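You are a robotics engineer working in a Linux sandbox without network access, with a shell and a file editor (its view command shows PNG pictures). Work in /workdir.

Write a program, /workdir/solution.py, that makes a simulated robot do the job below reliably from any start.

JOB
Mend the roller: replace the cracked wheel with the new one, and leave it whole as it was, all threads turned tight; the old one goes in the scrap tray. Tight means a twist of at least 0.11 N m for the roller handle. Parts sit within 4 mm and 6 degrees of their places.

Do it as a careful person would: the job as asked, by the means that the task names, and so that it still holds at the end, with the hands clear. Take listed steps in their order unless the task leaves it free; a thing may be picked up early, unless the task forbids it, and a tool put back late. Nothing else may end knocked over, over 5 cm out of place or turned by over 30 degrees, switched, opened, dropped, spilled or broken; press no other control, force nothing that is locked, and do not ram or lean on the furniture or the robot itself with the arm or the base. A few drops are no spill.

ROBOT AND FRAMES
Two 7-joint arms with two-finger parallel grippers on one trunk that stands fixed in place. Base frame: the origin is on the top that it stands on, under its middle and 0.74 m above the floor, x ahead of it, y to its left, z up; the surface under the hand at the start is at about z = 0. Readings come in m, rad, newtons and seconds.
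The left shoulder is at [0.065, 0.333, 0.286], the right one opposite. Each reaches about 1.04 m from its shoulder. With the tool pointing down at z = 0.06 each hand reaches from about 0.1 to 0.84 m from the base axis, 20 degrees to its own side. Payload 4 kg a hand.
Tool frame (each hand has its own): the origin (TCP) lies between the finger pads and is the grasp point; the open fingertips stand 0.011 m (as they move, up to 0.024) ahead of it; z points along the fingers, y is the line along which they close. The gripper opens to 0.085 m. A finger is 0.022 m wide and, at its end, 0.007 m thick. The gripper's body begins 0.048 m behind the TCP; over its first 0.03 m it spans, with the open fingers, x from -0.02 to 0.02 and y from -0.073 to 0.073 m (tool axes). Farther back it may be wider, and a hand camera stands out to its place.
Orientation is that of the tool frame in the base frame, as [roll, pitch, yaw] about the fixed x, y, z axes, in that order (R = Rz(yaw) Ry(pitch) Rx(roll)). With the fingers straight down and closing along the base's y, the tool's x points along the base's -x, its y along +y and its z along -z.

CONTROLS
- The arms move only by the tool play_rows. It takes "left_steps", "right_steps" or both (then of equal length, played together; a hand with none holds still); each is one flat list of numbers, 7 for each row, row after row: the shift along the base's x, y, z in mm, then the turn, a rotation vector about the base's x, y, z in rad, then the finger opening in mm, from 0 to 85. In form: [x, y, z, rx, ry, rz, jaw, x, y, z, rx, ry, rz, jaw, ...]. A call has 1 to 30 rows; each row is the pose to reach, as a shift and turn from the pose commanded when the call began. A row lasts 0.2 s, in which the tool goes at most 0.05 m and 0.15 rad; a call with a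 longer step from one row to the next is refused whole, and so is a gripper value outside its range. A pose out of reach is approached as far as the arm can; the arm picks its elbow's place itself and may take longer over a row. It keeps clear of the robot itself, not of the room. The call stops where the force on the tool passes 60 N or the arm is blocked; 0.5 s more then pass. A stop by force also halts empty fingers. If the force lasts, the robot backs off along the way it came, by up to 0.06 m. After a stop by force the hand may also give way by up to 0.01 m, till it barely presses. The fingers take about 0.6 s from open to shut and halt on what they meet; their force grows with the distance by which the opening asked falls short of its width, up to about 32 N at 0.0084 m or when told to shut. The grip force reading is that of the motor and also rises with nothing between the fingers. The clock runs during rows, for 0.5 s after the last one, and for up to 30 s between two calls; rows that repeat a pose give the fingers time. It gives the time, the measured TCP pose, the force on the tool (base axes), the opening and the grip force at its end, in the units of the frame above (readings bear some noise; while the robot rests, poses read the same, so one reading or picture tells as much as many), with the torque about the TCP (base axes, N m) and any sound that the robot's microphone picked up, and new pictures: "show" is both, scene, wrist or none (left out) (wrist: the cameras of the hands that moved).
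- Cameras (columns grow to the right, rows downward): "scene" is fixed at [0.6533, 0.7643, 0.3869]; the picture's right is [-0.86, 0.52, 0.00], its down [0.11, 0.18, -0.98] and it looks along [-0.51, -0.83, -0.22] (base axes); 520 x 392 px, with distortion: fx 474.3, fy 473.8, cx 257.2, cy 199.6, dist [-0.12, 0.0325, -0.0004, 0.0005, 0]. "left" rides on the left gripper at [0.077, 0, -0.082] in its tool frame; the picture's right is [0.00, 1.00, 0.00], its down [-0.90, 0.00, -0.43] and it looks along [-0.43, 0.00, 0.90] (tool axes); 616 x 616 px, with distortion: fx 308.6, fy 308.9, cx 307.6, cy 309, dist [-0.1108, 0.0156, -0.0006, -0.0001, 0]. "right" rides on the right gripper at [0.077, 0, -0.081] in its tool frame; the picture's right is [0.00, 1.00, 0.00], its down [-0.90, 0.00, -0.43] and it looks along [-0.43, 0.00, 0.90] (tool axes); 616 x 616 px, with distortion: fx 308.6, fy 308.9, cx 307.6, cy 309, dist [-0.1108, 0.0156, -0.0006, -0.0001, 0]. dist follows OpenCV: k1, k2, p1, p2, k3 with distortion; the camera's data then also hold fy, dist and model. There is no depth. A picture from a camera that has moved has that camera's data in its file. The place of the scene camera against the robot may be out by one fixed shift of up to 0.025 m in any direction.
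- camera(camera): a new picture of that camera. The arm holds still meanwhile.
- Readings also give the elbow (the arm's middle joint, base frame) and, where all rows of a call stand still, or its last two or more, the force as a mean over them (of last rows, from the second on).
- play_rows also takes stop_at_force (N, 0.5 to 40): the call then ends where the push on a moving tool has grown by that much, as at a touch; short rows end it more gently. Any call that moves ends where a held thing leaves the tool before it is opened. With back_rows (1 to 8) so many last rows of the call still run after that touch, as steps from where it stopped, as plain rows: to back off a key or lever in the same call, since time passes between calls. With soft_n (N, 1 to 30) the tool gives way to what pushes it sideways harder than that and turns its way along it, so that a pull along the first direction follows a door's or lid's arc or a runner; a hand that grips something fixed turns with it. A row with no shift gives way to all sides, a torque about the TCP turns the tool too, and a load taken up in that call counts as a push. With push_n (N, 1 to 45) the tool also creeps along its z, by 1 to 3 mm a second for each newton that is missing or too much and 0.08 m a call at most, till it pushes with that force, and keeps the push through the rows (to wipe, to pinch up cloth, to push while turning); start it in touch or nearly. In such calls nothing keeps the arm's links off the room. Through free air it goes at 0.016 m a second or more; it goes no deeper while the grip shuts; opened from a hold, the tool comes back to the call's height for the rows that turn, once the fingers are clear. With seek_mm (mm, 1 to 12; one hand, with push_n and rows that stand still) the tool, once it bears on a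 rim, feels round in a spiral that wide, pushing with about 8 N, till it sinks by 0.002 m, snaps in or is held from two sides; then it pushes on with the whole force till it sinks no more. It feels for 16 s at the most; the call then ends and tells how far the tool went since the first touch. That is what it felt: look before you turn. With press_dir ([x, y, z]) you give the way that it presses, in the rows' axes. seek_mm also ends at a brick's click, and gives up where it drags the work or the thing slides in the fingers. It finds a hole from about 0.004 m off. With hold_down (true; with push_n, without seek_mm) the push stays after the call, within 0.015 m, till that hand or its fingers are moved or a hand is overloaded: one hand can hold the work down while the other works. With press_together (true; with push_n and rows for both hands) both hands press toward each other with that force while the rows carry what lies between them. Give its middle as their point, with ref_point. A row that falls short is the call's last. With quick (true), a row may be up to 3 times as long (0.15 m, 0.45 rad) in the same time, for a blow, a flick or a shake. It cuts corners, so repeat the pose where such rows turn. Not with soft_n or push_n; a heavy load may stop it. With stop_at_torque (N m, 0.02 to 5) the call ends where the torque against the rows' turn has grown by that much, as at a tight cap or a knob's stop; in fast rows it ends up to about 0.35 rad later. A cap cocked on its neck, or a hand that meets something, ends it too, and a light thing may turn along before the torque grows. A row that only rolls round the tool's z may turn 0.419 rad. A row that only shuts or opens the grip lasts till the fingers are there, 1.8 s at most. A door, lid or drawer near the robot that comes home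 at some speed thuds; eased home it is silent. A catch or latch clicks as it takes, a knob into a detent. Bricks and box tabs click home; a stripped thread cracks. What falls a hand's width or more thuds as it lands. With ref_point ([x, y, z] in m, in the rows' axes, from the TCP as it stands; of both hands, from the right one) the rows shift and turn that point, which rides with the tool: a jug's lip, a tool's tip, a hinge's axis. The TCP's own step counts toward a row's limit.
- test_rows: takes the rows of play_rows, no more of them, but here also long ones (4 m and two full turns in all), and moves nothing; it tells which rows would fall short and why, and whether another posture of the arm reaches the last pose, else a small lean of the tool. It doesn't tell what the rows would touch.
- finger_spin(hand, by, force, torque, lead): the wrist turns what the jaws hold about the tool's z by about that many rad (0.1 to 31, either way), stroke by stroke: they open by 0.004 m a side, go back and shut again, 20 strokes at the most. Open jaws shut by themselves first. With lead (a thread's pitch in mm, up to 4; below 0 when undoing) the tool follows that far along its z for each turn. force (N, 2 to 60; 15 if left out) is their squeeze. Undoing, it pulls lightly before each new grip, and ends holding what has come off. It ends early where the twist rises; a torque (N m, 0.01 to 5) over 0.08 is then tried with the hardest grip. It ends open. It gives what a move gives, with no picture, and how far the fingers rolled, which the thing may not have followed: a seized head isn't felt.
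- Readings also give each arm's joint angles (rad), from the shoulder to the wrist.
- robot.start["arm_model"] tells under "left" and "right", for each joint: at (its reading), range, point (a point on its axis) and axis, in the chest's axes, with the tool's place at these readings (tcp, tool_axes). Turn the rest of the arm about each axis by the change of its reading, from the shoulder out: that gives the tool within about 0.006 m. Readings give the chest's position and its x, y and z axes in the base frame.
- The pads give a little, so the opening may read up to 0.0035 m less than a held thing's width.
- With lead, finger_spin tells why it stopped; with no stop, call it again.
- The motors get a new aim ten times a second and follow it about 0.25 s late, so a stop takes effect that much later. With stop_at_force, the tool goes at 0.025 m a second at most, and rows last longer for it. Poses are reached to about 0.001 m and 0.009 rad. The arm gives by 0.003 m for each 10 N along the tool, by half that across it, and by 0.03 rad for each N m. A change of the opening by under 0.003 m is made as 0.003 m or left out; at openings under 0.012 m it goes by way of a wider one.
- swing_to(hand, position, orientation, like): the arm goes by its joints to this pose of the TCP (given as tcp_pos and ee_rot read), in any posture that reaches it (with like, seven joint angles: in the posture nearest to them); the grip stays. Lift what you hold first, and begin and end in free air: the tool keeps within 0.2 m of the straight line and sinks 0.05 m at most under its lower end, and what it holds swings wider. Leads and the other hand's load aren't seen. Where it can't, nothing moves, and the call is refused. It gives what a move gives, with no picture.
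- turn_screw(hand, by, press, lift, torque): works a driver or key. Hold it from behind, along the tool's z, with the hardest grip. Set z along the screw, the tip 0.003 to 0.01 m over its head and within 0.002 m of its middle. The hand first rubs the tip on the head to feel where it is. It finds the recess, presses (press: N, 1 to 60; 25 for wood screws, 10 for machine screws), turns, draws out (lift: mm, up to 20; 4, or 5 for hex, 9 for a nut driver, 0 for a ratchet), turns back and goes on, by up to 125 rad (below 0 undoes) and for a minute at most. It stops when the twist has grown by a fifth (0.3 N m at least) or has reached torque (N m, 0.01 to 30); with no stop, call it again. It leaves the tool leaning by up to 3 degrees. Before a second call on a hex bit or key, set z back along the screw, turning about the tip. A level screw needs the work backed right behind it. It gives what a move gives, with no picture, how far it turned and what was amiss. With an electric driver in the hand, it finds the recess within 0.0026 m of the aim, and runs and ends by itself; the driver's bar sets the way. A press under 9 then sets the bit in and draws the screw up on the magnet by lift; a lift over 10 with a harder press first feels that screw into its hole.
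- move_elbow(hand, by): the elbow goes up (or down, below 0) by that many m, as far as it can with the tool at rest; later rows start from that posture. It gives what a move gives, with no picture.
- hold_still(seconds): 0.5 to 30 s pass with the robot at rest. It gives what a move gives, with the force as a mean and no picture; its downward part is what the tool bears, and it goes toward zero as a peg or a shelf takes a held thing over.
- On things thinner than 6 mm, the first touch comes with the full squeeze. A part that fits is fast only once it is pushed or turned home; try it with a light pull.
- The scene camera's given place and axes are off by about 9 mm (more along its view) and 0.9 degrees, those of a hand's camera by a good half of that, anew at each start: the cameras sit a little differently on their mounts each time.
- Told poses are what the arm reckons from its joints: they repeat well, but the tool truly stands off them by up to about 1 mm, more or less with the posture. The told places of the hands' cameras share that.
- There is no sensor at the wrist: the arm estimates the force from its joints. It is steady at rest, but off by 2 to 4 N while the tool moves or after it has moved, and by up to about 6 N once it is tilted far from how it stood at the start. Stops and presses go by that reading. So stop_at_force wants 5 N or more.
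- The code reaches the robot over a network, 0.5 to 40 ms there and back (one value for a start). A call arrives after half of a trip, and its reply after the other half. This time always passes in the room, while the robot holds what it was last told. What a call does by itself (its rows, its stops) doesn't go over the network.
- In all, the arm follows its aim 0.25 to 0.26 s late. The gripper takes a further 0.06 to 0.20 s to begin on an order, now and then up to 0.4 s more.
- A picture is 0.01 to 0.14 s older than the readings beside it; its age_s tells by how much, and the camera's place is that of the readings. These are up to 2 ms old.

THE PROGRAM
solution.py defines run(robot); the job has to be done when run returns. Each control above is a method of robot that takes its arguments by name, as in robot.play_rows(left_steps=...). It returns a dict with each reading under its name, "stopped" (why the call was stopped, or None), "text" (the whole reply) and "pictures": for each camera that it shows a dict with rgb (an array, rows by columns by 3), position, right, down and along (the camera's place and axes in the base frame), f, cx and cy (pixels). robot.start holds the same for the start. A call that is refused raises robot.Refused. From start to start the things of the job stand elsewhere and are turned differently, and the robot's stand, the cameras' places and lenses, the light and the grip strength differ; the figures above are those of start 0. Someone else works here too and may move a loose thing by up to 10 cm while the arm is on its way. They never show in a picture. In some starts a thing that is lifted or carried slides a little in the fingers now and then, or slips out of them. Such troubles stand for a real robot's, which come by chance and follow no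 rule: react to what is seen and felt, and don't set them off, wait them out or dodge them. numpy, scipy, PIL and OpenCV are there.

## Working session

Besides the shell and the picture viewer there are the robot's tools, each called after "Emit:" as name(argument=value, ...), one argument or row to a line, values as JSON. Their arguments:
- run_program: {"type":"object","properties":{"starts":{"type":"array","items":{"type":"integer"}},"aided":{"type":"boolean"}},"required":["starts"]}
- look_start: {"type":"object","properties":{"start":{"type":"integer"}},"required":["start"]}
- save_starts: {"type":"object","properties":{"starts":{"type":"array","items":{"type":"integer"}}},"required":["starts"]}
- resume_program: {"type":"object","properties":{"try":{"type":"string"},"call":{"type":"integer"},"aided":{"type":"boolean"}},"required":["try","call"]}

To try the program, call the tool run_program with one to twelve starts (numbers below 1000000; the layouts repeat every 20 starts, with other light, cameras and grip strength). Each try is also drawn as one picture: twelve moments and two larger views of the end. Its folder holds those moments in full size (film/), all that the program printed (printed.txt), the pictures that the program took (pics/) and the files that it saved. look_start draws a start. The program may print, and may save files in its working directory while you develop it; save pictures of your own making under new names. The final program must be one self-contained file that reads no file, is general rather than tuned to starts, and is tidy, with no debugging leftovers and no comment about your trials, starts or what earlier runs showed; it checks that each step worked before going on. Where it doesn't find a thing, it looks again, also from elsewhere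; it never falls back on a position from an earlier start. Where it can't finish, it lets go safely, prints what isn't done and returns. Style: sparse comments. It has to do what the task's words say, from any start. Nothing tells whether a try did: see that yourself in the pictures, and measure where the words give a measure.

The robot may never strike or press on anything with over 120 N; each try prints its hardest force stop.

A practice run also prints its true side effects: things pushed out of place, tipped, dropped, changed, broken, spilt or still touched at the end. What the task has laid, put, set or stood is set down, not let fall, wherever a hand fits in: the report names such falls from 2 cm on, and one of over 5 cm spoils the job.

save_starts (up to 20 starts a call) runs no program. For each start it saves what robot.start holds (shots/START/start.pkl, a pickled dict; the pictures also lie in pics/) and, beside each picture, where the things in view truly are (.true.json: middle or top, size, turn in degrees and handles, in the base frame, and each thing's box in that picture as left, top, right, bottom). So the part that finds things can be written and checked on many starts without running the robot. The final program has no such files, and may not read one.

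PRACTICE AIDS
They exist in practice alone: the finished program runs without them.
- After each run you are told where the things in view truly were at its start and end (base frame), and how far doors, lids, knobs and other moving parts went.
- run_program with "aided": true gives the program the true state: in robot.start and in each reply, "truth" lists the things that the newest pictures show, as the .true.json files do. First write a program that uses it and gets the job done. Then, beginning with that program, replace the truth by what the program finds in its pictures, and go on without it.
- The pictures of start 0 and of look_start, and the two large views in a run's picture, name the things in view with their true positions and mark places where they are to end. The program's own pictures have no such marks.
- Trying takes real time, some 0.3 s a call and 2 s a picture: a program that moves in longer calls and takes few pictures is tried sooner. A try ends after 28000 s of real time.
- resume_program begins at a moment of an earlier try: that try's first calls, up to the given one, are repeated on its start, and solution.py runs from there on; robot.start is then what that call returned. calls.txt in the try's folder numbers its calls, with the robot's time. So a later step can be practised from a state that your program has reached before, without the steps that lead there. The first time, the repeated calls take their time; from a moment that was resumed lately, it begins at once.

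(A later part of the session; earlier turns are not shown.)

Emit:
run_program(
  starts=[22,25,28,35,36,20,23,30,31,33,37,38],
  aided=true,
)

```text
start 22: the program ran to its end; ended at 711 s after 480 calls; force stops 0; side effects: none; picture: runs/013_start22/film.png
truly, at the start (base frame, m): wheel middle [0.198, -0.05, 0.09], turned -90.0 degrees; wheel middle [0.198, -0.05, 0.114], turned -90.0 degrees; spacer middle [0.198, -0.05, 0.126], turned -90.0 degrees; wheel middle [0.146, -0.159, 0.006], turned 167.0 degrees; spacer middle [0.198, -0.05, 0.149], turned -90.0 degrees; wheel middle [0.198, -0.05, 0.161], turned -90.0 degrees; spacer middle [0.198, -0.05, 0.173], turned -90.0 degrees; wheel middle [0.198, -0.05, 0.185], turned -90.0 degrees; roller handle middle [0.198, -0.05, 0.229], turned -90.0 degrees; cracked wheel middle [0.198, -0.05, 0.138], turned -90.0 degrees; scrap tray top [0.218, 0.17, 0.004], turned -90.0 degrees; dough roller axle middle [0.198, -0.05, 0.107], turned -90.0 degrees
truly, at the end (base frame, m): wheel middle [0.198, -0.05, 0.09], turned -89.0 degrees; wheel middle [0.198, -0.05, 0.114], turned -89.0 degrees; spacer middle [0.198, -0.05, 0.126], turned -89.0 degrees; wheel middle [0.198, -0.05, 0.138], turned -161.0 degrees; spacer middle [0.198, -0.05, 0.149], turned -148.0 degrees; wheel middle [0.198, -0.05, 0.161], turned -161.0 degrees; spacer middle [0.198, -0.05, 0.173], turned -39.0 degrees; wheel middle [0.198, -0.05, 0.185], turned -125.0 degrees; roller handle middle [0.198, -0.05, 0.229], turned -74.0 degrees; cracked wheel middle [0.22, 0.175, 0.01], turned 174.0 degrees; scrap tray top [0.218, 0.17, 0.004], turned -90.0 degrees; leaflet middle [0.505, -0.443, 0.133], turned -97.0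 degrees
The roller is mended and the cracked wheel lies in the scrap tray.
END sim 711 cpu 30 pics 55

start 25: the program ran to its end; ended at 885 s after 589 calls; force stops 0; side effects: none; picture: runs/013_start25/film.png
truly, at the start (base frame, m): wheel middle [0.198, 0.25, 0.09], turned -90.0 degrees; spacer middle [0.198, 0.25, 0.102], turned -90.0 degrees; wheel middle [0.198, 0.25, 0.114], turned -90.0 degrees; spacer middle [0.198, 0.25, 0.126], turned -90.0 degrees; wheel middle [0.271, 0.093, 0.006], turned -90.0 degrees; spacer middle [0.198, 0.25, 0.149], turned -90.0 degrees; wheel middle [0.198, 0.25, 0.161], turned -90.0 degrees; spacer middle [0.198, 0.25, 0.173], turned -90.0 degrees; wheel middle [0.198, 0.25, 0.185], turned -90.0 degrees; roller handle middle [0.198, 0.25, 0.229], turned -90.0 degrees; cracked wheel middle [0.198, 0.25, 0.138], turned -90.0 degrees; scrap tray top [0.218, 0.47, 0.004], turned -90.0 degrees; leaflet middle [0.506, -0.003, 0.133], turned -108.0 degrees; dough roller axle middle [0.198, 0.25, 0.107], turned -90.0 degrees; scrap tray middle [0.218, 0.47, 0.013], turned -90.0 degrees
truly, at the end (base frame, m): wheel middle [0.199, 0.25, 0.09], turned -88.0 degrees; spacer middle [0.199, 0.25, 0.102], turned -88.0 degrees; wheel middle [0.199, 0.25, 0.114], turned -88.0 degrees; spacer middle [0.199, 0.25, 0.126], turned -88.0 degrees; wheel middle [0.199, 0.25, 0.138], turned -124.0 degrees; spacer middle [0.199, 0.25, 0.149], turned -88.0 degrees; wheel middle [0.199, 0.25, 0.161], turned -88.0 degrees; spacer middle [0.199, 0.25, 0.173], turned -80.0 degrees; wheel middle [0.199, 0.25, 0.185], turned -52.0 degrees; roller handle middle [0.198, 0.25, 0.229], turned 155.0 degrees; cracked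 wheel middle [0.219, 0.474, 0.01], turned -142.0 degrees; scrap tray top [0.218, 0.47, 0.004], turned -90.0 degrees
the cracked wheel does not lie in the tray; looking again
The roller is mended and the cracked wheel lies in the scrap tray.
END sim 885 cpu 53 pics 70

start 28: the program ran to its end; ended at 740 s after 502 calls; force stops 0; side effects: none; picture: runs/013_start28/film.png
truly, at the start (base frame, m): wheel middle [0.5, -0.052, 0.09], turned 0.0 degrees; spacer middle [0.5, -0.052, 0.102], turned 0.0 degrees; wheel middle [0.5, -0.052, 0.114], turned 0.0 degrees; spacer middle [0.5, -0.052, 0.126], turned 0.0 degrees; wheel middle [0.555, 0.059, 0.006], turned 180.0 degrees; spacer middle [0.5, -0.052, 0.149], turned 0.0 degrees; wheel middle [0.5, -0.052, 0.161], turned 0.0 degrees; spacer middle [0.5, -0.052, 0.173], turned 0.0 degrees; wheel middle [0.5, -0.052, 0.185], turned 0.0 degrees; roller handle middle [0.5, -0.052, 0.229], turned 0.0 degrees; cracked wheel middle [0.5, -0.052, 0.138], turned 0.0 degrees; scrap tray top [0.28, -0.032, 0.004], turned 0.0 degrees; dough roller axle middle [0.5, -0.052, 0.107], turned 0.0 degrees; scrap tray middle [0.28, -0.032, 0.013], turned 0.0 degrees
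truly, at the end (base frame, m): wheel middle [0.5, -0.052, 0.09], turned -1.0 degrees; spacer middle [0.5, -0.052, 0.102], turned -1.0 degrees; wheel middle [0.5, -0.052, 0.114], turned -1.0 degrees; spacer middle [0.5, -0.052, 0.126], turned -1.0 degrees; wheel middle [0.5, -0.052, 0.138], turned 143.0 degrees; spacer middle [0.5, -0.052, 0.149], turned 29.0 degrees; wheel middle [0.5, -0.052, 0.161], turned -37.0 degrees; spacer middle [0.5, -0.052, 0.173], turned 28.0 degrees; wheel middle [0.5, -0.052, 0.185], turned -1.0 degrees; roller handle middle [0.5, -0.052, 0.229], turned -166.0 degrees; cracked wheel middle [0.282, -0.029, 0.01], turned 54.0 degrees; scrap tray top [0.28, -0.032, 0.004], turned 0.0 degrees
the wheel was not gripped squarely; looking again
The roller is mended and the cracked wheel lies in the scrap tray.
END sim 740 cpu 32 pics 58

start 35: the program ran to its end; ended at 1063 s after 826 calls; force stops 0; side effects: none; picture: runs/013_start35/film.png
truly, at the start (base frame, m): wheel middle [0.198, 0.3, 0.09], turned -90.0 degrees; spacer middle [0.198, 0.3, 0.102], turned -90.0 degrees; wheel middle [0.198, 0.3, 0.114], turned -90.0 degrees; spacer middle [0.198, 0.3, 0.126], turned -90.0 degrees; wheel middle [0.318, 0.268, 0.006], turned 131.0 degrees; spacer middle [0.198, 0.3, 0.149], turned -90.0 degrees; wheel middle [0.198, 0.3, 0.161], turned -90.0 degrees; spacer middle [0.198, 0.3, 0.173], turned -90.0 degrees; wheel middle [0.198, 0.3, 0.185], turned -90.0 degrees; roller handle middle [0.198, 0.3, 0.229], turned -90.0 degrees; cracked wheel middle [0.198, 0.3, 0.138], turned -90.0 degrees; scrap tray top [0.218, 0.52, 0.004], turned -90.0 degrees; scrap tray middle [0.218, 0.52, 0.013], turned -90.0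 degrees; dough roller axle middle [0.198, 0.3, 0.107], turned -90.0 degrees
truly, at the end (base frame, m): wheel middle [0.198, 0.3, 0.09], turned -90.0 degrees; spacer middle [0.198, 0.3, 0.102], turned -90.0 degrees; wheel middle [0.198, 0.3, 0.114], turned -90.0 degrees; spacer middle [0.198, 0.3, 0.126], turned -90.0 degrees; wheel middle [0.198, 0.3, 0.138], turned 162.0 degrees; spacer middle [0.198, 0.3, 0.149], turned -116.0 degrees; wheel middle [0.198, 0.3, 0.161], turned -18.0 degrees; spacer middle [0.198, 0.3, 0.173], turned -41.0 degrees; wheel middle [0.198, 0.3, 0.185], turned -91.0 degrees; roller handle middle [0.198, 0.3, 0.229], turned 130.0 degrees; cracked wheel middle [0.229, 0.522, 0.01], turned 1.0 degrees; scrap tray top [0.218, 0.52, 0.004], turned -90.0 degrees
the wheel slipped from the fingers; looking again
the new wheel is not where it was; looking again
the new wheel is not where it was; looking again
the new wheel is not where it was; looking again
the spacer slipped from the fingers; looking again
the wheel is not where it was; looking again
the wheel is not where it was; looking again
the wheel is not where it was; looking again
the wheel is not where it was; looking again
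The roller is mended and the cracked wheel lies in the scrap tray.
END sim 1063 cpu 70 pics 92

start 36: the program ran to its end; ended at 772 s after 509 calls; force stops 0; side effects: none; picture: runs/013_start36/film.png
truly, at the start (base frame, m): wheel middle [0.198, 0.2, 0.09], turned -90.0 degrees; spacer middle [0.198, 0.2, 0.102], turned -90.0 degrees; wheel middle [0.198, 0.2, 0.114], turned -90.0 degrees; spacer middle [0.198, 0.2, 0.126], turned -90.0 degrees; wheel middle [0.306, 0.136, 0.006], turned -159.0 degrees; spacer middle [0.198, 0.2, 0.149], turned -90.0 degrees; wheel middle [0.198, 0.2, 0.161], turned -90.0 degrees; spacer middle [0.198, 0.2, 0.173], turned -90.0 degrees; wheel middle [0.198, 0.2, 0.185], turned -90.0 degrees; roller handle middle [0.198, 0.2, 0.229], turned -90.0 degrees; cracked wheel middle [0.198, 0.2, 0.138], turned -90.0 degrees; scrap tray top [0.218, 0.42, 0.004], turned -90.0 degrees; leaflet middle [0.566, -0.082, 0.133], turned -76.0 degrees; dough roller axle middle [0.198, 0.2, 0.107], turned -90.0 degrees; scrap tray middle [0.218, 0.42, 0.013], turned -90.0 degrees
truly, at the end (base frame, m): wheel middle [0.198, 0.2, 0.09], turned -89.0 degrees; spacer middle [0.198, 0.2, 0.102], turned -89.0 degrees; wheel middle [0.198, 0.2, 0.114], turned -89.0 degrees; spacer middle [0.198, 0.2, 0.126], turned -89.0 degrees; wheel middle [0.198, 0.2, 0.138], turned -125.0 degrees; spacer middle [0.198, 0.2, 0.149], turned -89.0 degrees; wheel middle [0.198, 0.2, 0.161], turned -89.0 degrees; spacer middle [0.198, 0.2, 0.173], turned -89.0 degrees; wheel middle [0.198, 0.2, 0.185], turned -53.0 degrees; roller handle middle [0.198, 0.2, 0.229], turned -71.0 degrees; cracked wheel middle [0.225, 0.422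, 0.01], turned 31.0 degrees; scrap tray top [0.218, 0.42, 0.004], turned -90.0 degrees; leaflet middle [0.566, -0.082, 0.133], turned -76.0 degrees
The roller is mended and the cracked wheel lies in the scrap tray.
END sim 772 cpu 47 pics 60

start 20: the program ran to its end; ended at 752 s after 496 calls; force stops 0; side effects: none; picture: runs/013_start20/film.png
truly, at the start (base frame, m): wheel middle [0.2, 0.052, 0.09], turned 180.0 degrees; spacer middle [0.2, 0.052, 0.102], turned 180.0 degrees; wheel middle [0.2, 0.052, 0.114], turned 180.0 degrees; spacer middle [0.2, 0.052, 0.126], turned 180.0 degrees; wheel middle [0.293, -0.047, 0.006], turned 76.0 degrees; spacer middle [0.2, 0.052, 0.149], turned 180.0 degrees; wheel middle [0.2, 0.052, 0.161], turned 180.0 degrees; spacer middle [0.2, 0.052, 0.173], turned 180.0 degrees; wheel middle [0.2, 0.052, 0.185], turned 180.0 degrees; roller handle middle [0.2, 0.052, 0.229], turned 180.0 degrees; cracked wheel middle [0.2, 0.052, 0.138], turned 180.0 degrees; scrap tray top [0.42, 0.032, 0.004], turned 180.0 degrees; dough roller axle middle [0.2, 0.052, 0.107], turned 180.0 degrees; scrap tray middle [0.42, 0.032, 0.013], turned 180.0 degrees
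truly, at the end (base frame, m): wheel middle [0.2, 0.052, 0.09], turned -179.0 degrees; spacer middle [0.2, 0.052, 0.102], turned -179.0 degrees; wheel middle [0.2, 0.052, 0.114], turned -179.0 degrees; spacer middle [0.2, 0.052, 0.126], turned -179.0 degrees; wheel middle [0.2, 0.052, 0.138], turned 73.0 degrees; spacer middle [0.2, 0.052, 0.149], turned -139.0 degrees; wheel middle [0.2, 0.052, 0.161], turned -179.0 degrees; spacer middle [0.2, 0.052, 0.173], turned -165.0 degrees; wheel middle [0.2, 0.052, 0.185], turned -179.0 degrees; roller handle middle [0.2, 0.052, 0.229], turned -15.0 degrees; cracked wheel middle [0.422, 0.037, 0.01], turned 162.0 degrees; scrap tray top [0.42, 0.032, 0.004], turned 180.0 degrees
The roller is mended and the cracked wheel lies in the scrap tray.
END sim 752 cpu 31 pics 54

start 23: the program ran to its end; ended at 713 s after 480 calls; force stops 0; side effects: none; picture: runs/013_start23/film.png
truly, at the start (base frame, m): wheel middle [0.198, -0.05, 0.09], turned -90.0 degrees; spacer middle [0.198, -0.05, 0.102], turned -90.0 degrees; wheel middle [0.198, -0.05, 0.114], turned -90.0 degrees; spacer middle [0.198, -0.05, 0.126], turned -90.0 degrees; wheel middle [0.24, -0.167, 0.006], turned 152.0 degrees; spacer middle [0.198, -0.05, 0.149], turned -90.0 degrees; wheel middle [0.198, -0.05, 0.161], turned -90.0 degrees; spacer middle [0.198, -0.05, 0.173], turned -90.0 degrees; wheel middle [0.198, -0.05, 0.185], turned -90.0 degrees; roller handle middle [0.198, -0.05, 0.229], turned -90.0 degrees; cracked wheel middle [0.198, -0.05, 0.138], turned -90.0 degrees; scrap tray top [0.218, 0.17, 0.004], turned -90.0 degrees; leaflet middle [0.542, -0.335, 0.133], turned -99.0 degrees; dough roller axle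 middle [0.198, -0.05, 0.107], turned -90.0 degrees; scrap tray middle [0.218, 0.17, 0.013], turned -90.0 degrees
truly, at the end (base frame, m): wheel middle [0.198, -0.05, 0.09], turned -90.0 degrees; spacer middle [0.198, -0.05, 0.102], turned -90.0 degrees; wheel middle [0.198, -0.05, 0.114], turned -90.0 degrees; spacer middle [0.198, -0.05, 0.126], turned -90.0 degrees; wheel middle [0.198, -0.05, 0.138], turned 126.0 degrees; spacer middle [0.198, -0.05, 0.149], turned -54.0 degrees; wheel middle [0.198, -0.05, 0.161], turned -90.0 degrees; spacer middle [0.198, -0.05, 0.173], turned -28.0 degrees; wheel middle [0.198, -0.05, 0.185], turned -90.0 degrees; roller handle middle [0.198, -0.05, 0.229], turned 108.0 degrees; cracked wheel middle [0.221, 0.174, 0.01], turned 174.0 degrees; scrap tray top [0.218, 0.17, 0.004], turned -90.0 degrees
The roller is mended and the cracked wheel lies in the scrap tray.
END sim 713 cpu 31 pics 55

start 30: the program ran to its end; ended at 730 s after 485 calls; force stops 0; side effects: none; picture: runs/013_start30/film.png
truly, at the start (base frame, m): wheel middle [0.198, -0.05, 0.09], turned -90.0 degrees; spacer middle [0.198, -0.05, 0.102], turned -90.0 degrees; wheel middle [0.198, -0.05, 0.114], turned -90.0 degrees; spacer middle [0.198, -0.05, 0.126], turned -90.0 degrees; wheel middle [0.238, -0.186, 0.006], turned 159.0 degrees; spacer middle [0.198, -0.05, 0.149], turned -90.0 degrees; wheel middle [0.198, -0.05, 0.161], turned -90.0 degrees; spacer middle [0.198, -0.05, 0.173], turned -90.0 degrees; wheel middle [0.198, -0.05, 0.185], turned -90.0 degrees; roller handle middle [0.198, -0.05, 0.229], turned -90.0 degrees; cracked wheel middle [0.198, -0.05, 0.138], turned -90.0 degrees; scrap tray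 top [0.218, 0.17, 0.004], turned -90.0 degrees; dough roller axle middle [0.198, -0.05, 0.107], turned -90.0 degrees; leaflet middle [0.559, -0.273, 0.133], turned -100.0 degrees
truly, at the end (base frame, m): wheel middle [0.198, -0.05, 0.09], turned -89.0 degrees; spacer middle [0.198, -0.05, 0.102], turned -89.0 degrees; wheel middle [0.198, -0.05, 0.114], turned -89.0 degrees; spacer middle [0.198, -0.05, 0.126], turned -89.0 degrees; wheel middle [0.198, -0.05, 0.138], turned 163.0 degrees; spacer middle [0.198, -0.05, 0.149], turned -62.0 degrees; wheel middle [0.198, -0.05, 0.161], turned -89.0 degrees; spacer middle [0.198, -0.05, 0.173], turned -143.0 degrees; wheel middle [0.198, -0.05, 0.185], turned -89.0 degrees; roller handle middle [0.198, -0.05, 0.229], turned -88.0 degrees; cracked wheel middle [0.222, 0.172, 0.01], turned 174.0 degrees; scrap tray top [0.218, 0.17, 0.004], turned -90.0 degrees; leaflet middle [0.559, -0.273, 0.133], turned -100.0 degrees
The roller is mended and the cracked wheel lies in the scrap tray.
END sim 730 cpu 31 pics 55

start 31: the program ran to its end; ended at 715 s after 485 calls; force stops 0; side effects: none; picture: runs/013_start31/film.png
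truly, at the start (base frame, m): wheel middle [0.198, -0.05, 0.09], turned -90.0 degrees; spacer middle [0.198, -0.05, 0.102], turned -90.0 degrees; wheel middle [0.198, -0.05, 0.114], turned -90.0 degrees; spacer middle [0.198, -0.05, 0.126], turned -90.0 degrees; wheel middle [0.277, -0.149, 0.006], turned -128.0 degrees; spacer middle [0.198, -0.05, 0.149], turned -90.0 degrees; wheel middle [0.198, -0.05, 0.161], turned -90.0 degrees; spacer middle [0.198, -0.05, 0.173], turned -90.0 degrees; wheel middle [0.198, -0.05, 0.185], turned -90.0 degrees; roller handle middle [0.198, -0.05, 0.229], turned -90.0 degrees; cracked wheel middle [0.198, -0.05, 0.138], turned -90.0 degrees; scrap tray top [0.218, 0.17, 0.004], turned -90.0 degrees; dough roller axle middle [0.198, -0.05, 0.107], turned -90.0 degrees; scrap tray middle [0.218, 0.17, 0.013], turned -90.0 degrees
truly, at the end (base frame, m): wheel middle [0.198, -0.05, 0.09], turned -89.0 degrees; spacer middle [0.198, -0.05, 0.102], turned -89.0 degrees; wheel middle [0.198, -0.05, 0.114], turned -89.0 degrees; spacer middle [0.198, -0.05, 0.126], turned -89.0 degrees; wheel middle [0.198, -0.05, 0.138], turned -126.0 degrees; spacer middle [0.198, -0.05, 0.149], turned -111.0 degrees; wheel middle [0.198, -0.05, 0.161], turned -124.0 degrees; spacer middle [0.198, -0.05, 0.173], turned -67.0 degrees; wheel middle [0.198, -0.05, 0.185], turned -88.0 degrees; roller handle middle [0.198, -0.05, 0.229], turned -71.0 degrees; cracked wheel middle [0.225, 0.171, 0.01], turned 174.0 degrees; scrap tray top [0.218, 0.17, 0.004], turned -90.0 degrees; leaflet middle [0.474, -0.436, 0.133], turned -79.0 degrees
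the spacer was not gripped squarely; looking again
The roller is mended and the cracked wheel lies in the scrap tray.
END sim 715 cpu 31 pics 57

start 33: the program ran to its end; ended at 738 s after 502 calls; force stops 0; side effects: none; picture: runs/013_start33/film.png
truly, at the start (base frame, m): wheel middle [0.198, -0.05, 0.09], turned -90.0 degrees; spacer middle [0.198, -0.05, 0.102], turned -90.0 degrees; wheel middle [0.198, -0.05, 0.114], turned -90.0 degrees; spacer middle [0.198, -0.05, 0.126], turned -90.0 degrees; wheel middle [0.174, -0.192, 0.006], turned -173.0 degrees; spacer middle [0.198, -0.05, 0.149], turned -90.0 degrees; wheel middle [0.198, -0.05, 0.161], turned -90.0 degrees; spacer middle [0.198, -0.05, 0.173], turned -90.0 degrees; wheel middle [0.198, -0.05, 0.185], turned -90.0 degrees; roller handle middle [0.198, -0.05, 0.229], turned -90.0 degrees; cracked wheel middle [0.198, -0.05, 0.138], turned -90.0 degrees; scrap tray top [0.218, 0.17, 0.004], turned -90.0 degrees; leaflet middle [0.518, -0.281, 0.133], turned -78.0 degrees; dough roller axle middle [0.198, -0.05, 0.107], turned -90.0 degrees
truly, at the end (base frame, m): wheel middle [0.198, -0.05, 0.09], turned -90.0 degrees; spacer middle [0.198, -0.05, 0.102], turned -90.0 degrees; wheel middle [0.198, -0.05, 0.114], turned -90.0 degrees; spacer middle [0.198, -0.05, 0.126], turned -90.0 degrees; wheel middle [0.198, -0.05, 0.138], turned -163.0 degrees; spacer middle [0.198, -0.05, 0.149], turned -77.0 degrees; wheel middle [0.198, -0.05, 0.161], turned -90.0 degrees; spacer middle [0.198, -0.05, 0.173], turned -59.0 degrees; wheel middle [0.198, -0.05, 0.185], turned -90.0 degrees; roller handle middle [0.198, -0.05, 0.229], turned 143.0 degrees; cracked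 wheel middle [0.224, 0.176, 0.01], turned 174.0 degrees; scrap tray top [0.218, 0.17, 0.004], turned -90.0 degrees; leaflet middle [0.518, -0.281, 0.133], turned -78.0 degrees
the spacer was not gripped squarely; looking again
The roller is mended and the cracked wheel lies in the scrap tray.
END sim 738 cpu 32 pics 58

start 37: the program ran to its end; ended at 723 s after 498 calls; force stops 0; side effects: none; picture: runs/013_start37/film.png
truly, at the start (base frame, m): wheel middle [0.198, -0.05, 0.09], turned -90.0 degrees; spacer middle [0.198, -0.05, 0.102], turned -90.0 degrees; wheel middle [0.198, -0.05, 0.114], turned -90.0 degrees; spacer middle [0.198, -0.05, 0.126], turned -90.0 degrees; wheel middle [0.081, -0.083, 0.006], turned 43.0 degrees; spacer middle [0.198, -0.05, 0.149], turned -90.0 degrees; wheel middle [0.198, -0.05, 0.161], turned -90.0 degrees; spacer middle [0.198, -0.05, 0.173], turned -90.0 degrees; wheel middle [0.198, -0.05, 0.185], turned -90.0 degrees; roller handle middle [0.198, -0.05, 0.229], turned -90.0 degrees; cracked wheel middle [0.198, -0.05, 0.138], turned -90.0 degrees; scrap tray top [0.218, 0.17, 0.004], turned -90.0 degrees; dough roller axle middle [0.198, -0.05, 0.107], turned -90.0 degrees; leaflet middle [0.513, -0.376, 0.133], turned -101.0 degrees; scrap tray middle [0.218, 0.17, 0.013], turned -90.0 degrees
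truly, at the end (base frame, m): wheel middle [0.198, -0.05, 0.09], turned -89.0 degrees; spacer middle [0.198, -0.05, 0.102], turned -89.0 degrees; wheel middle [0.198, -0.05, 0.114], turned -89.0 degrees; spacer middle [0.198, -0.05, 0.126], turned -89.0 degrees; wheel middle [0.198, -0.05, 0.138], turned 19.0 degrees; spacer middle [0.198, -0.051, 0.149], turned -143.0 degrees; wheel middle [0.198, -0.051, 0.161], turned -125.0 degrees; spacer middle [0.198, -0.051, 0.173], turned -88.0 degrees; wheel middle [0.198, -0.05, 0.185], turned -125.0 degrees; roller handle middle [0.198, -0.05, 0.229], turned 113.0 degrees; cracked wheel middle [0.219, 0.173, 0.01], turned -151.0 degrees; scrap tray top [0.218, 0.17, 0.004], turned -90.0 degrees; leaflet middle [0.513, -0.376, 0.133], turned -101.0 degrees
the new wheel was not gripped squarely; looking again
The roller is mended and the cracked wheel lies in the scrap tray.
END sim 723 cpu 32 pics 57

start 38: the program ran to its end; ended at 704 s after 477 calls; force stops 0; side effects: none; picture: runs/013_start38/film.png
truly, at the start (base frame, m): wheel middle [0.198, -0.05, 0.09], turned -90.0 degrees; spacer middle [0.198, -0.05, 0.102], turned -90.0 degrees; wheel middle [0.198, -0.05, 0.114], turned -90.0 degrees; spacer middle [0.198, -0.05, 0.126], turned -90.0 degrees; wheel middle [0.222, -0.167, 0.006], turned -109.0 degrees; spacer middle [0.198, -0.05, 0.149], turned -90.0 degrees; wheel middle [0.198, -0.05, 0.161], turned -90.0 degrees; spacer middle [0.198, -0.05, 0.173], turned -90.0 degrees; wheel middle [0.198, -0.05, 0.185], turned -90.0 degrees; roller handle middle [0.198, -0.05, 0.229], turned -90.0 degrees; cracked wheel middle [0.198, -0.05, 0.138], turned -90.0 degrees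; scrap tray top [0.218, 0.17, 0.004], turned -90.0 degrees; leaflet middle [0.573, -0.4, 0.133], turned -79.0 degrees; dough roller axle middle [0.198, -0.05, 0.107], turned -90.0 degrees; scrap tray middle [0.218, 0.17, 0.013], turned -90.0 degrees
truly, at the end (base frame, m): wheel middle [0.198, -0.05, 0.09], turned -89.0 degrees; spacer middle [0.198, -0.05, 0.102], turned -89.0 degrees; wheel middle [0.198, -0.05, 0.114], turned -89.0 degrees; spacer middle [0.198, -0.05, 0.126], turned -89.0 degrees; wheel middle [0.198, -0.05, 0.138], turned -125.0 degrees; spacer middle [0.198, -0.05, 0.149], turned -89.0 degrees; wheel middle [0.198, -0.05, 0.161], turned -88.0 degrees; spacer middle [0.198, -0.05, 0.173], turned -71.0 degrees; wheel middle [0.198, -0.05, 0.185], turned -88.0 degrees; roller handle middle [0.198, -0.05, 0.229], turned 111.0 degrees; cracked wheel middle [0.219, 0.17, 0.01], turned 175.0 degrees; scrap tray top [0.218, 0.17, 0.004], turned -90.0 degrees; leaflet middle [0.573, -0.4, 0.133], turned -79.0 degrees
The roller is mended and the cracked wheel lies in the scrap tray.
END sim 704 cpu 31 pics 55
```

```bash
cd /workdir; grep -h " ! \|not allowed\|NONE" runs/013_*/log.txt | grep -v "twist\|rolled" | cut -c1-230 | awk '{k=$3 $4 $5 $6; c[k]++; if (c[k]<=3) print}' | head -40; echo; grep -n "SCRAP" -A48 runs/013_start25/log.txt | cut -c1-190 | tail -36
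```

```text
 297.8   ! r stopped in row 9 (right hand): the force on the tool changed by as much as was asked; the commanded pose now lies on the row's line, as far along as the tool got [] [503.7, -129.2, 20.8] [0.1, -0.0, 59.7] o=54.0 f [-0
 427.4   ! r stopped in row 14 (right hand): the force on the tool changed by as much as was asked; the commanded pose now lies on the row's line, as far along as the tool got [] [200.8, 51.4, 169.5] [0.3, 0.2, 72.2] o=23.1 f [0.2
 445.1   ! l stopped in row 9 (left hand): the force on the tool changed by as much as was asked; the commanded pose now lies on the row's line, as far along as the tool got [] [197.1, -49.5, 193.7] [0.6, -0.2, -36.0] o=23.8 f [-2
  22.6   not allowed [191.5, 272.9, 305.0] [0.0, 0.0, 158.1] right hand would fall short: row 3, 4, 5, 6 (row 3: the arm would meet the other arm; short by 0.0 m and 0.314 rad; no clear posture reaches the last pose from here; it 
  22.6   not allowed [191.5, 272.9, 305.0] [0.0, 0.0, 143.1] right hand would fall short: row 3, 4, 5, 6 (row 3: the arm would meet the other arm; short by 0.0 m and 0.175 rad; no clear posture reaches the last pose from here; it 
  22.6   not allowed [191.5, 272.9, 305.0] [0.0, 0.0, 128.1] right hand would fall short: row 4, 5, 6 (row 4: the arm would meet the other arm; short by 0.0 m and 0.611 rad; no clear posture reaches the last pose from here; it doe
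  22.6   not allowed [197.7, 302.2, 305.0] [0.0, 0.0, 158.1] right hand would fall short: row 3, 4, 5, 6 (row 3: the arm would meet the other arm; short by 0.002 m and 0.367 rad; no clear posture reaches the last pose from here; i
  22.6   not allowed [197.7, 302.2, 305.0] [0.0, 0.0, 143.1] right hand would fall short: row 3, 4, 5, 6 (row 3: the arm would meet the other arm; short by 0.002 m and 0.227 rad; no clear posture reaches the last pose from here; i
  22.6   not allowed [197.7, 302.2, 305.0] [0.0, 15.0, 143.1] right hand would fall short: row 3, 4, 5, 6 (row 3: the arm would meet the other arm; short by 0.003 m and 0.227 rad; no clear posture reaches the last pose from here; 
  22.6   reach r 54 NONE
  75.8   not allowed [199.1, 299.7, 270.0] [0.0, 25.0, 38.4] right hand would fall short: row 4, 5, 6 (row 4: the arm would meet the other arm; short by 0.0 m and 0.122 rad; no clear posture reaches the last pose from here; it doe
  75.8   not allowed [199.1, 299.7, 270.0] [0.0, 25.0, 23.4] right hand would fall short: row 4, 5, 6 (row 4: the arm would meet the other arm; short by 0.0 m and 0.314 rad; another posture of the arm reaches the last pose)
 100.2   not allowed [199.1, 299.7, 285.1] [0.0, 0.0, -54.0] right hand would fall short: row 8, 9, 10 (row 8: the arm would meet the other arm; short by 0.0 m and 0.122 rad; another posture of the arm reaches the last pose)
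 100.2   not allowed [199.1, 299.7, 285.1] [0.0, 0.0, -72.0] right hand would fall short: row 9, 10 (row 9: the arm would meet the other arm; short by 0.0 m and 0.419 rad; another posture of the arm reaches the last pose)
 100.2   reach r 20 NONE
 100.2   not allowed [199.1, 299.7, 285.1] [0.0, 0.0, 0.0] right hand would fall short: row 7, 8, 9, 10 (row 7: the arm would meet the other arm; short by 0.0 m and 0.175 rad; another posture of the arm reaches the last pose)
 100.2   reach r 20 NONE
 306.8   ! r stopped in row 10 (right hand): the held thing left the tool; the commanded pose is now the measured one ['heard: thud'] [167.7, 78.0, 249.8] [0.0, -0.0, 60.2] o=4.8 f [-1.9, 1.0, 1.1]
 316.6   not allowed [199.1, 299.7, 247.0] [0.0, 0.0, 54.0] right hand would fall short: row 4, 5 (row 4: the arm would meet the other arm; short by 0.022 m and 0.0 rad; no clear posture reaches the last pose from here; it does wi
 316.6   not allowed [199.1, 299.7, 247.0] [0.0, 0.0, 72.0] right hand would fall short: row 4, 5 (row 4: the arm would meet the other arm; short by 0.022 m and 0.0 rad; no clear posture reaches the last pose from here; it does wi
 376.8   not allowed [199.1, 299.7, 247.0] [0.0, 0.0, 90.0] right hand would fall short: row 5 (row 5: the arm would meet the other arm; short by 0.053 m and 0.0 rad; another posture of the arm reaches the last pose)
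 585.8   not allowed [151.0, 285.0, 248.0] [0.0, -1.2, 17.7] right hand would fall short: row 3, 4 (row 3: the arm would meet the other arm; short by 0.007 m and 0.0 rad; another posture of the arm reaches the last pose)
 731.6   not allowed [151.2, 284.9, 251.8] [-0.2, 0.0, 17.5] right hand would fall short: row 3, 4 (row 3: the arm would meet the other arm; short by 0.036 m and 0.0 rad; another posture of the arm reaches the last pose)
 499.3   ! l stopped in row 7 (left hand): the force on the tool changed by as much as was asked; the commanded pose now lies on the row's line, as far along as the tool got [] [196.2, -48.9, 255.5] [0.3, 0.7, -36.1] o=26.0 f [0.7

128- 483.7   fit rest cracked wheel 1 [219.7, 475.2, 9.8] yaw 2.1 tilt 0.8 q=0.79 | T cracked [219.0, 474.0, 10.0] 2 0
129- 483.7 MOUNT ['new wheel']
130- 489.2   reach l 114 c=0.98 [134.9, 749.3, 420.2] [-0.2, -0.0, -57.4] q=[-1.5, 0.3, -0.2, 1.2, 0.0, 1.7, 2.4]
131- 495.3   reach r 70 c=0.40 [271.1, 93.6, 96.0] [0.1, -0.3, 126.2] q=[1.2, 0.6, 0.2, 1.7, -0.2, 0.8, 1.2]
132- 496.1   fit rest new wheel 1 [271.6, 93.5, 5.8] yaw 17.8 tilt 0.7 q=0.95 | T wheel [271.0, 93.0, 6.0] -18 0
133- 497.9   reach r 70 c=0.37 [270.8, 93.5, 96.4] [0.1, 0.2, 126.2] q=[1.2, 0.6, 0.2, 1.7, -0.2, 0.8, 1.2]
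134- 504.4   grip 54.4 [271.3, 93.5, 21.6] [-0.0, 0.2, 125.7]
135- 505.6 THREAD ['new wheel']
136- 508.7   reach r 10 c=0.88 [197.4, 201.1, 247.5] [-0.0, -0.3, 90.0] q=[1.5, 0.6, 0.3, 1.2, -0.2, 1.4, 0.4]
137- 509.5   in hand new wheel True [-0.6, 0.2, 15.9] axis [1.2, -0.9] yaw 0.3 q=0.78 | T wheel [197.0, 201.0, 232.0] -18 1 [197.6, 200.3, 231.8]
138- 509.5   fit axle spacer 1 [198.2, 249.9, 125.8] yaw 0.3 tilt 0.2 q=0.87 | T spacer [198.0, 250.0, 126.0] -17 0
139- 511.1   reach r 10 c=0.88 [198.2, 249.9, 248.4] [0.9, 0.9, 90.2] q=[1.5, 0.7, 0.3, 1.0, -0.2, 1.4, 0.4]
140- 519.2   let go [198.8, 250.5, 163.0] [1.0, 1.3, 90.7]
141- 522.3   reach r 36 c=0.01 [197.9, 250.2, 259.6] [-0.2, -0.0, 99.8] q=[1.5, 0.7, 0.3, 0.9, -0.2, 1.5, 0.5]
142- 526.4   reach r 36 c=0.13 [198.3, 250.1, 260.0] [0.1, 0.2, 20.1] q=[1.6, 0.8, 0.6, 0.9, -0.4, 1.5, -0.8]
143- 527.2   fit axle new wheel 2 [198.0, 250.2, 138.2] yaw 17.5 tilt 0.6 q=0.61 | T wheel [198.0, 250.0, 138.0] -18 0
144- 527.2 MOUNT ['spacer']
145- 531.8   reach r 140 c=0.01 [200.1, -67.2, 101.1] [-0.3, -0.4, 17.8] q=[1.6, 0.4, 0.6, 2.3, -0.4, 0.6, -0.3]
146- 532.5   fit rest spacer 1 [200.4, -66.1, 6.1] yaw 0.1 tilt 0.1 q=1.00 | T spacer [200.0, -67.0, 6.0] -17 0
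147- 534.0   reach r 140 c=0.01 [199.7, -65.9, 101.0] [0.0, 0.1, 17.8] q=[1.6, 0.4, 0.6, 2.3, -0.4, 0.6, -0.3]
148- 540.1   grip 22.8 [200.0, -65.6, 25.6] [-0.0, 0.1, 18.3]
149- 541.2 THREAD ['spacer']
150- 545.3   reach r 20 c=0.96 [149.8, 234.9, 250.8] [0.1, -0.2, 18.2] q=[1.7, 0.7, 0.6, 1.1, -0.4, 1.4, -0.8]
151- 546.0   in hand spacer True [0.6, -0.4, 19.1] axis [-0.1, 0.3] yaw -0.2 q=1.00 | T spacer [150.0, 235.0, 231.0] -18 1 [150.2, 235.3, 231.7]
152- 546.0   fit axle new wheel 1 [198.1, 250.1, 137.6] yaw 17.5 tilt 0.1 q=0.58 | T wheel [198.0, 250.0, 138.0] -18 0
153- 547.6   reach r 20 c=0.98 [198.2, 249.4, 251.4] [-0.3, -0.3, 17.6] q=[1.6, 0.8, 0.6, 1.0, -0.4, 1.5, -0.8]
154- 556.3   let go [198.0, 250.5, 169.3] [-0.3, -0.0, 17.6]
155- 559.4   reach r 36 c=0.02 [197.8, 250.6, 259.8] [-0.2, -0.0, 20.3] q=[1.6, 0.8, 0.6, 0.9, -0.4, 1.5, -0.8]
156- 563.6   reach r 36 c=0.11 [198.1, 250.1, 259.8] [0.1, 0.1, 99.9] q=[1.5, 0.7, 0.3, 0.9, -0.2, 1.5, 0.5]
157- 564.3   fit axle spacer 2 [198.2, 250.6, 149.7] yaw 0.7 tilt 0.1 q=0.83 | T spacer [198.0, 250.0, 150.0] -18 0
158- 564.3 MOUNT ['wheel']
159- 567.6   reach r 70 c=0.01 [88.5, 142.2, 95.7] [-0.0, -0.4, 90.1] q=[1.7, 0.6, 0.3, 1.7, -0.2, 0.8, 0.3]
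160- 568.4   fit rest wheel 1 [87.6, 141.5, 5.7] yaw -17.9 tilt 1.3 q=0.88 | T wheel [87.0, 142.0, 6.0] -18 0
161- 570.1   reach r 70 c=0.00 [87.6, 141.2, 96.4] [0.0, -0.2, 90.1] q=[1.7, 0.6, 0.3, 1.7, -0.2, 0.8, 0.3]
162- 576.7   grip 54.4 [87.6, 141.3, 21.9] [0.1, -0.1, 90.1]
163- 577.8 THREAD ['wheel']
```

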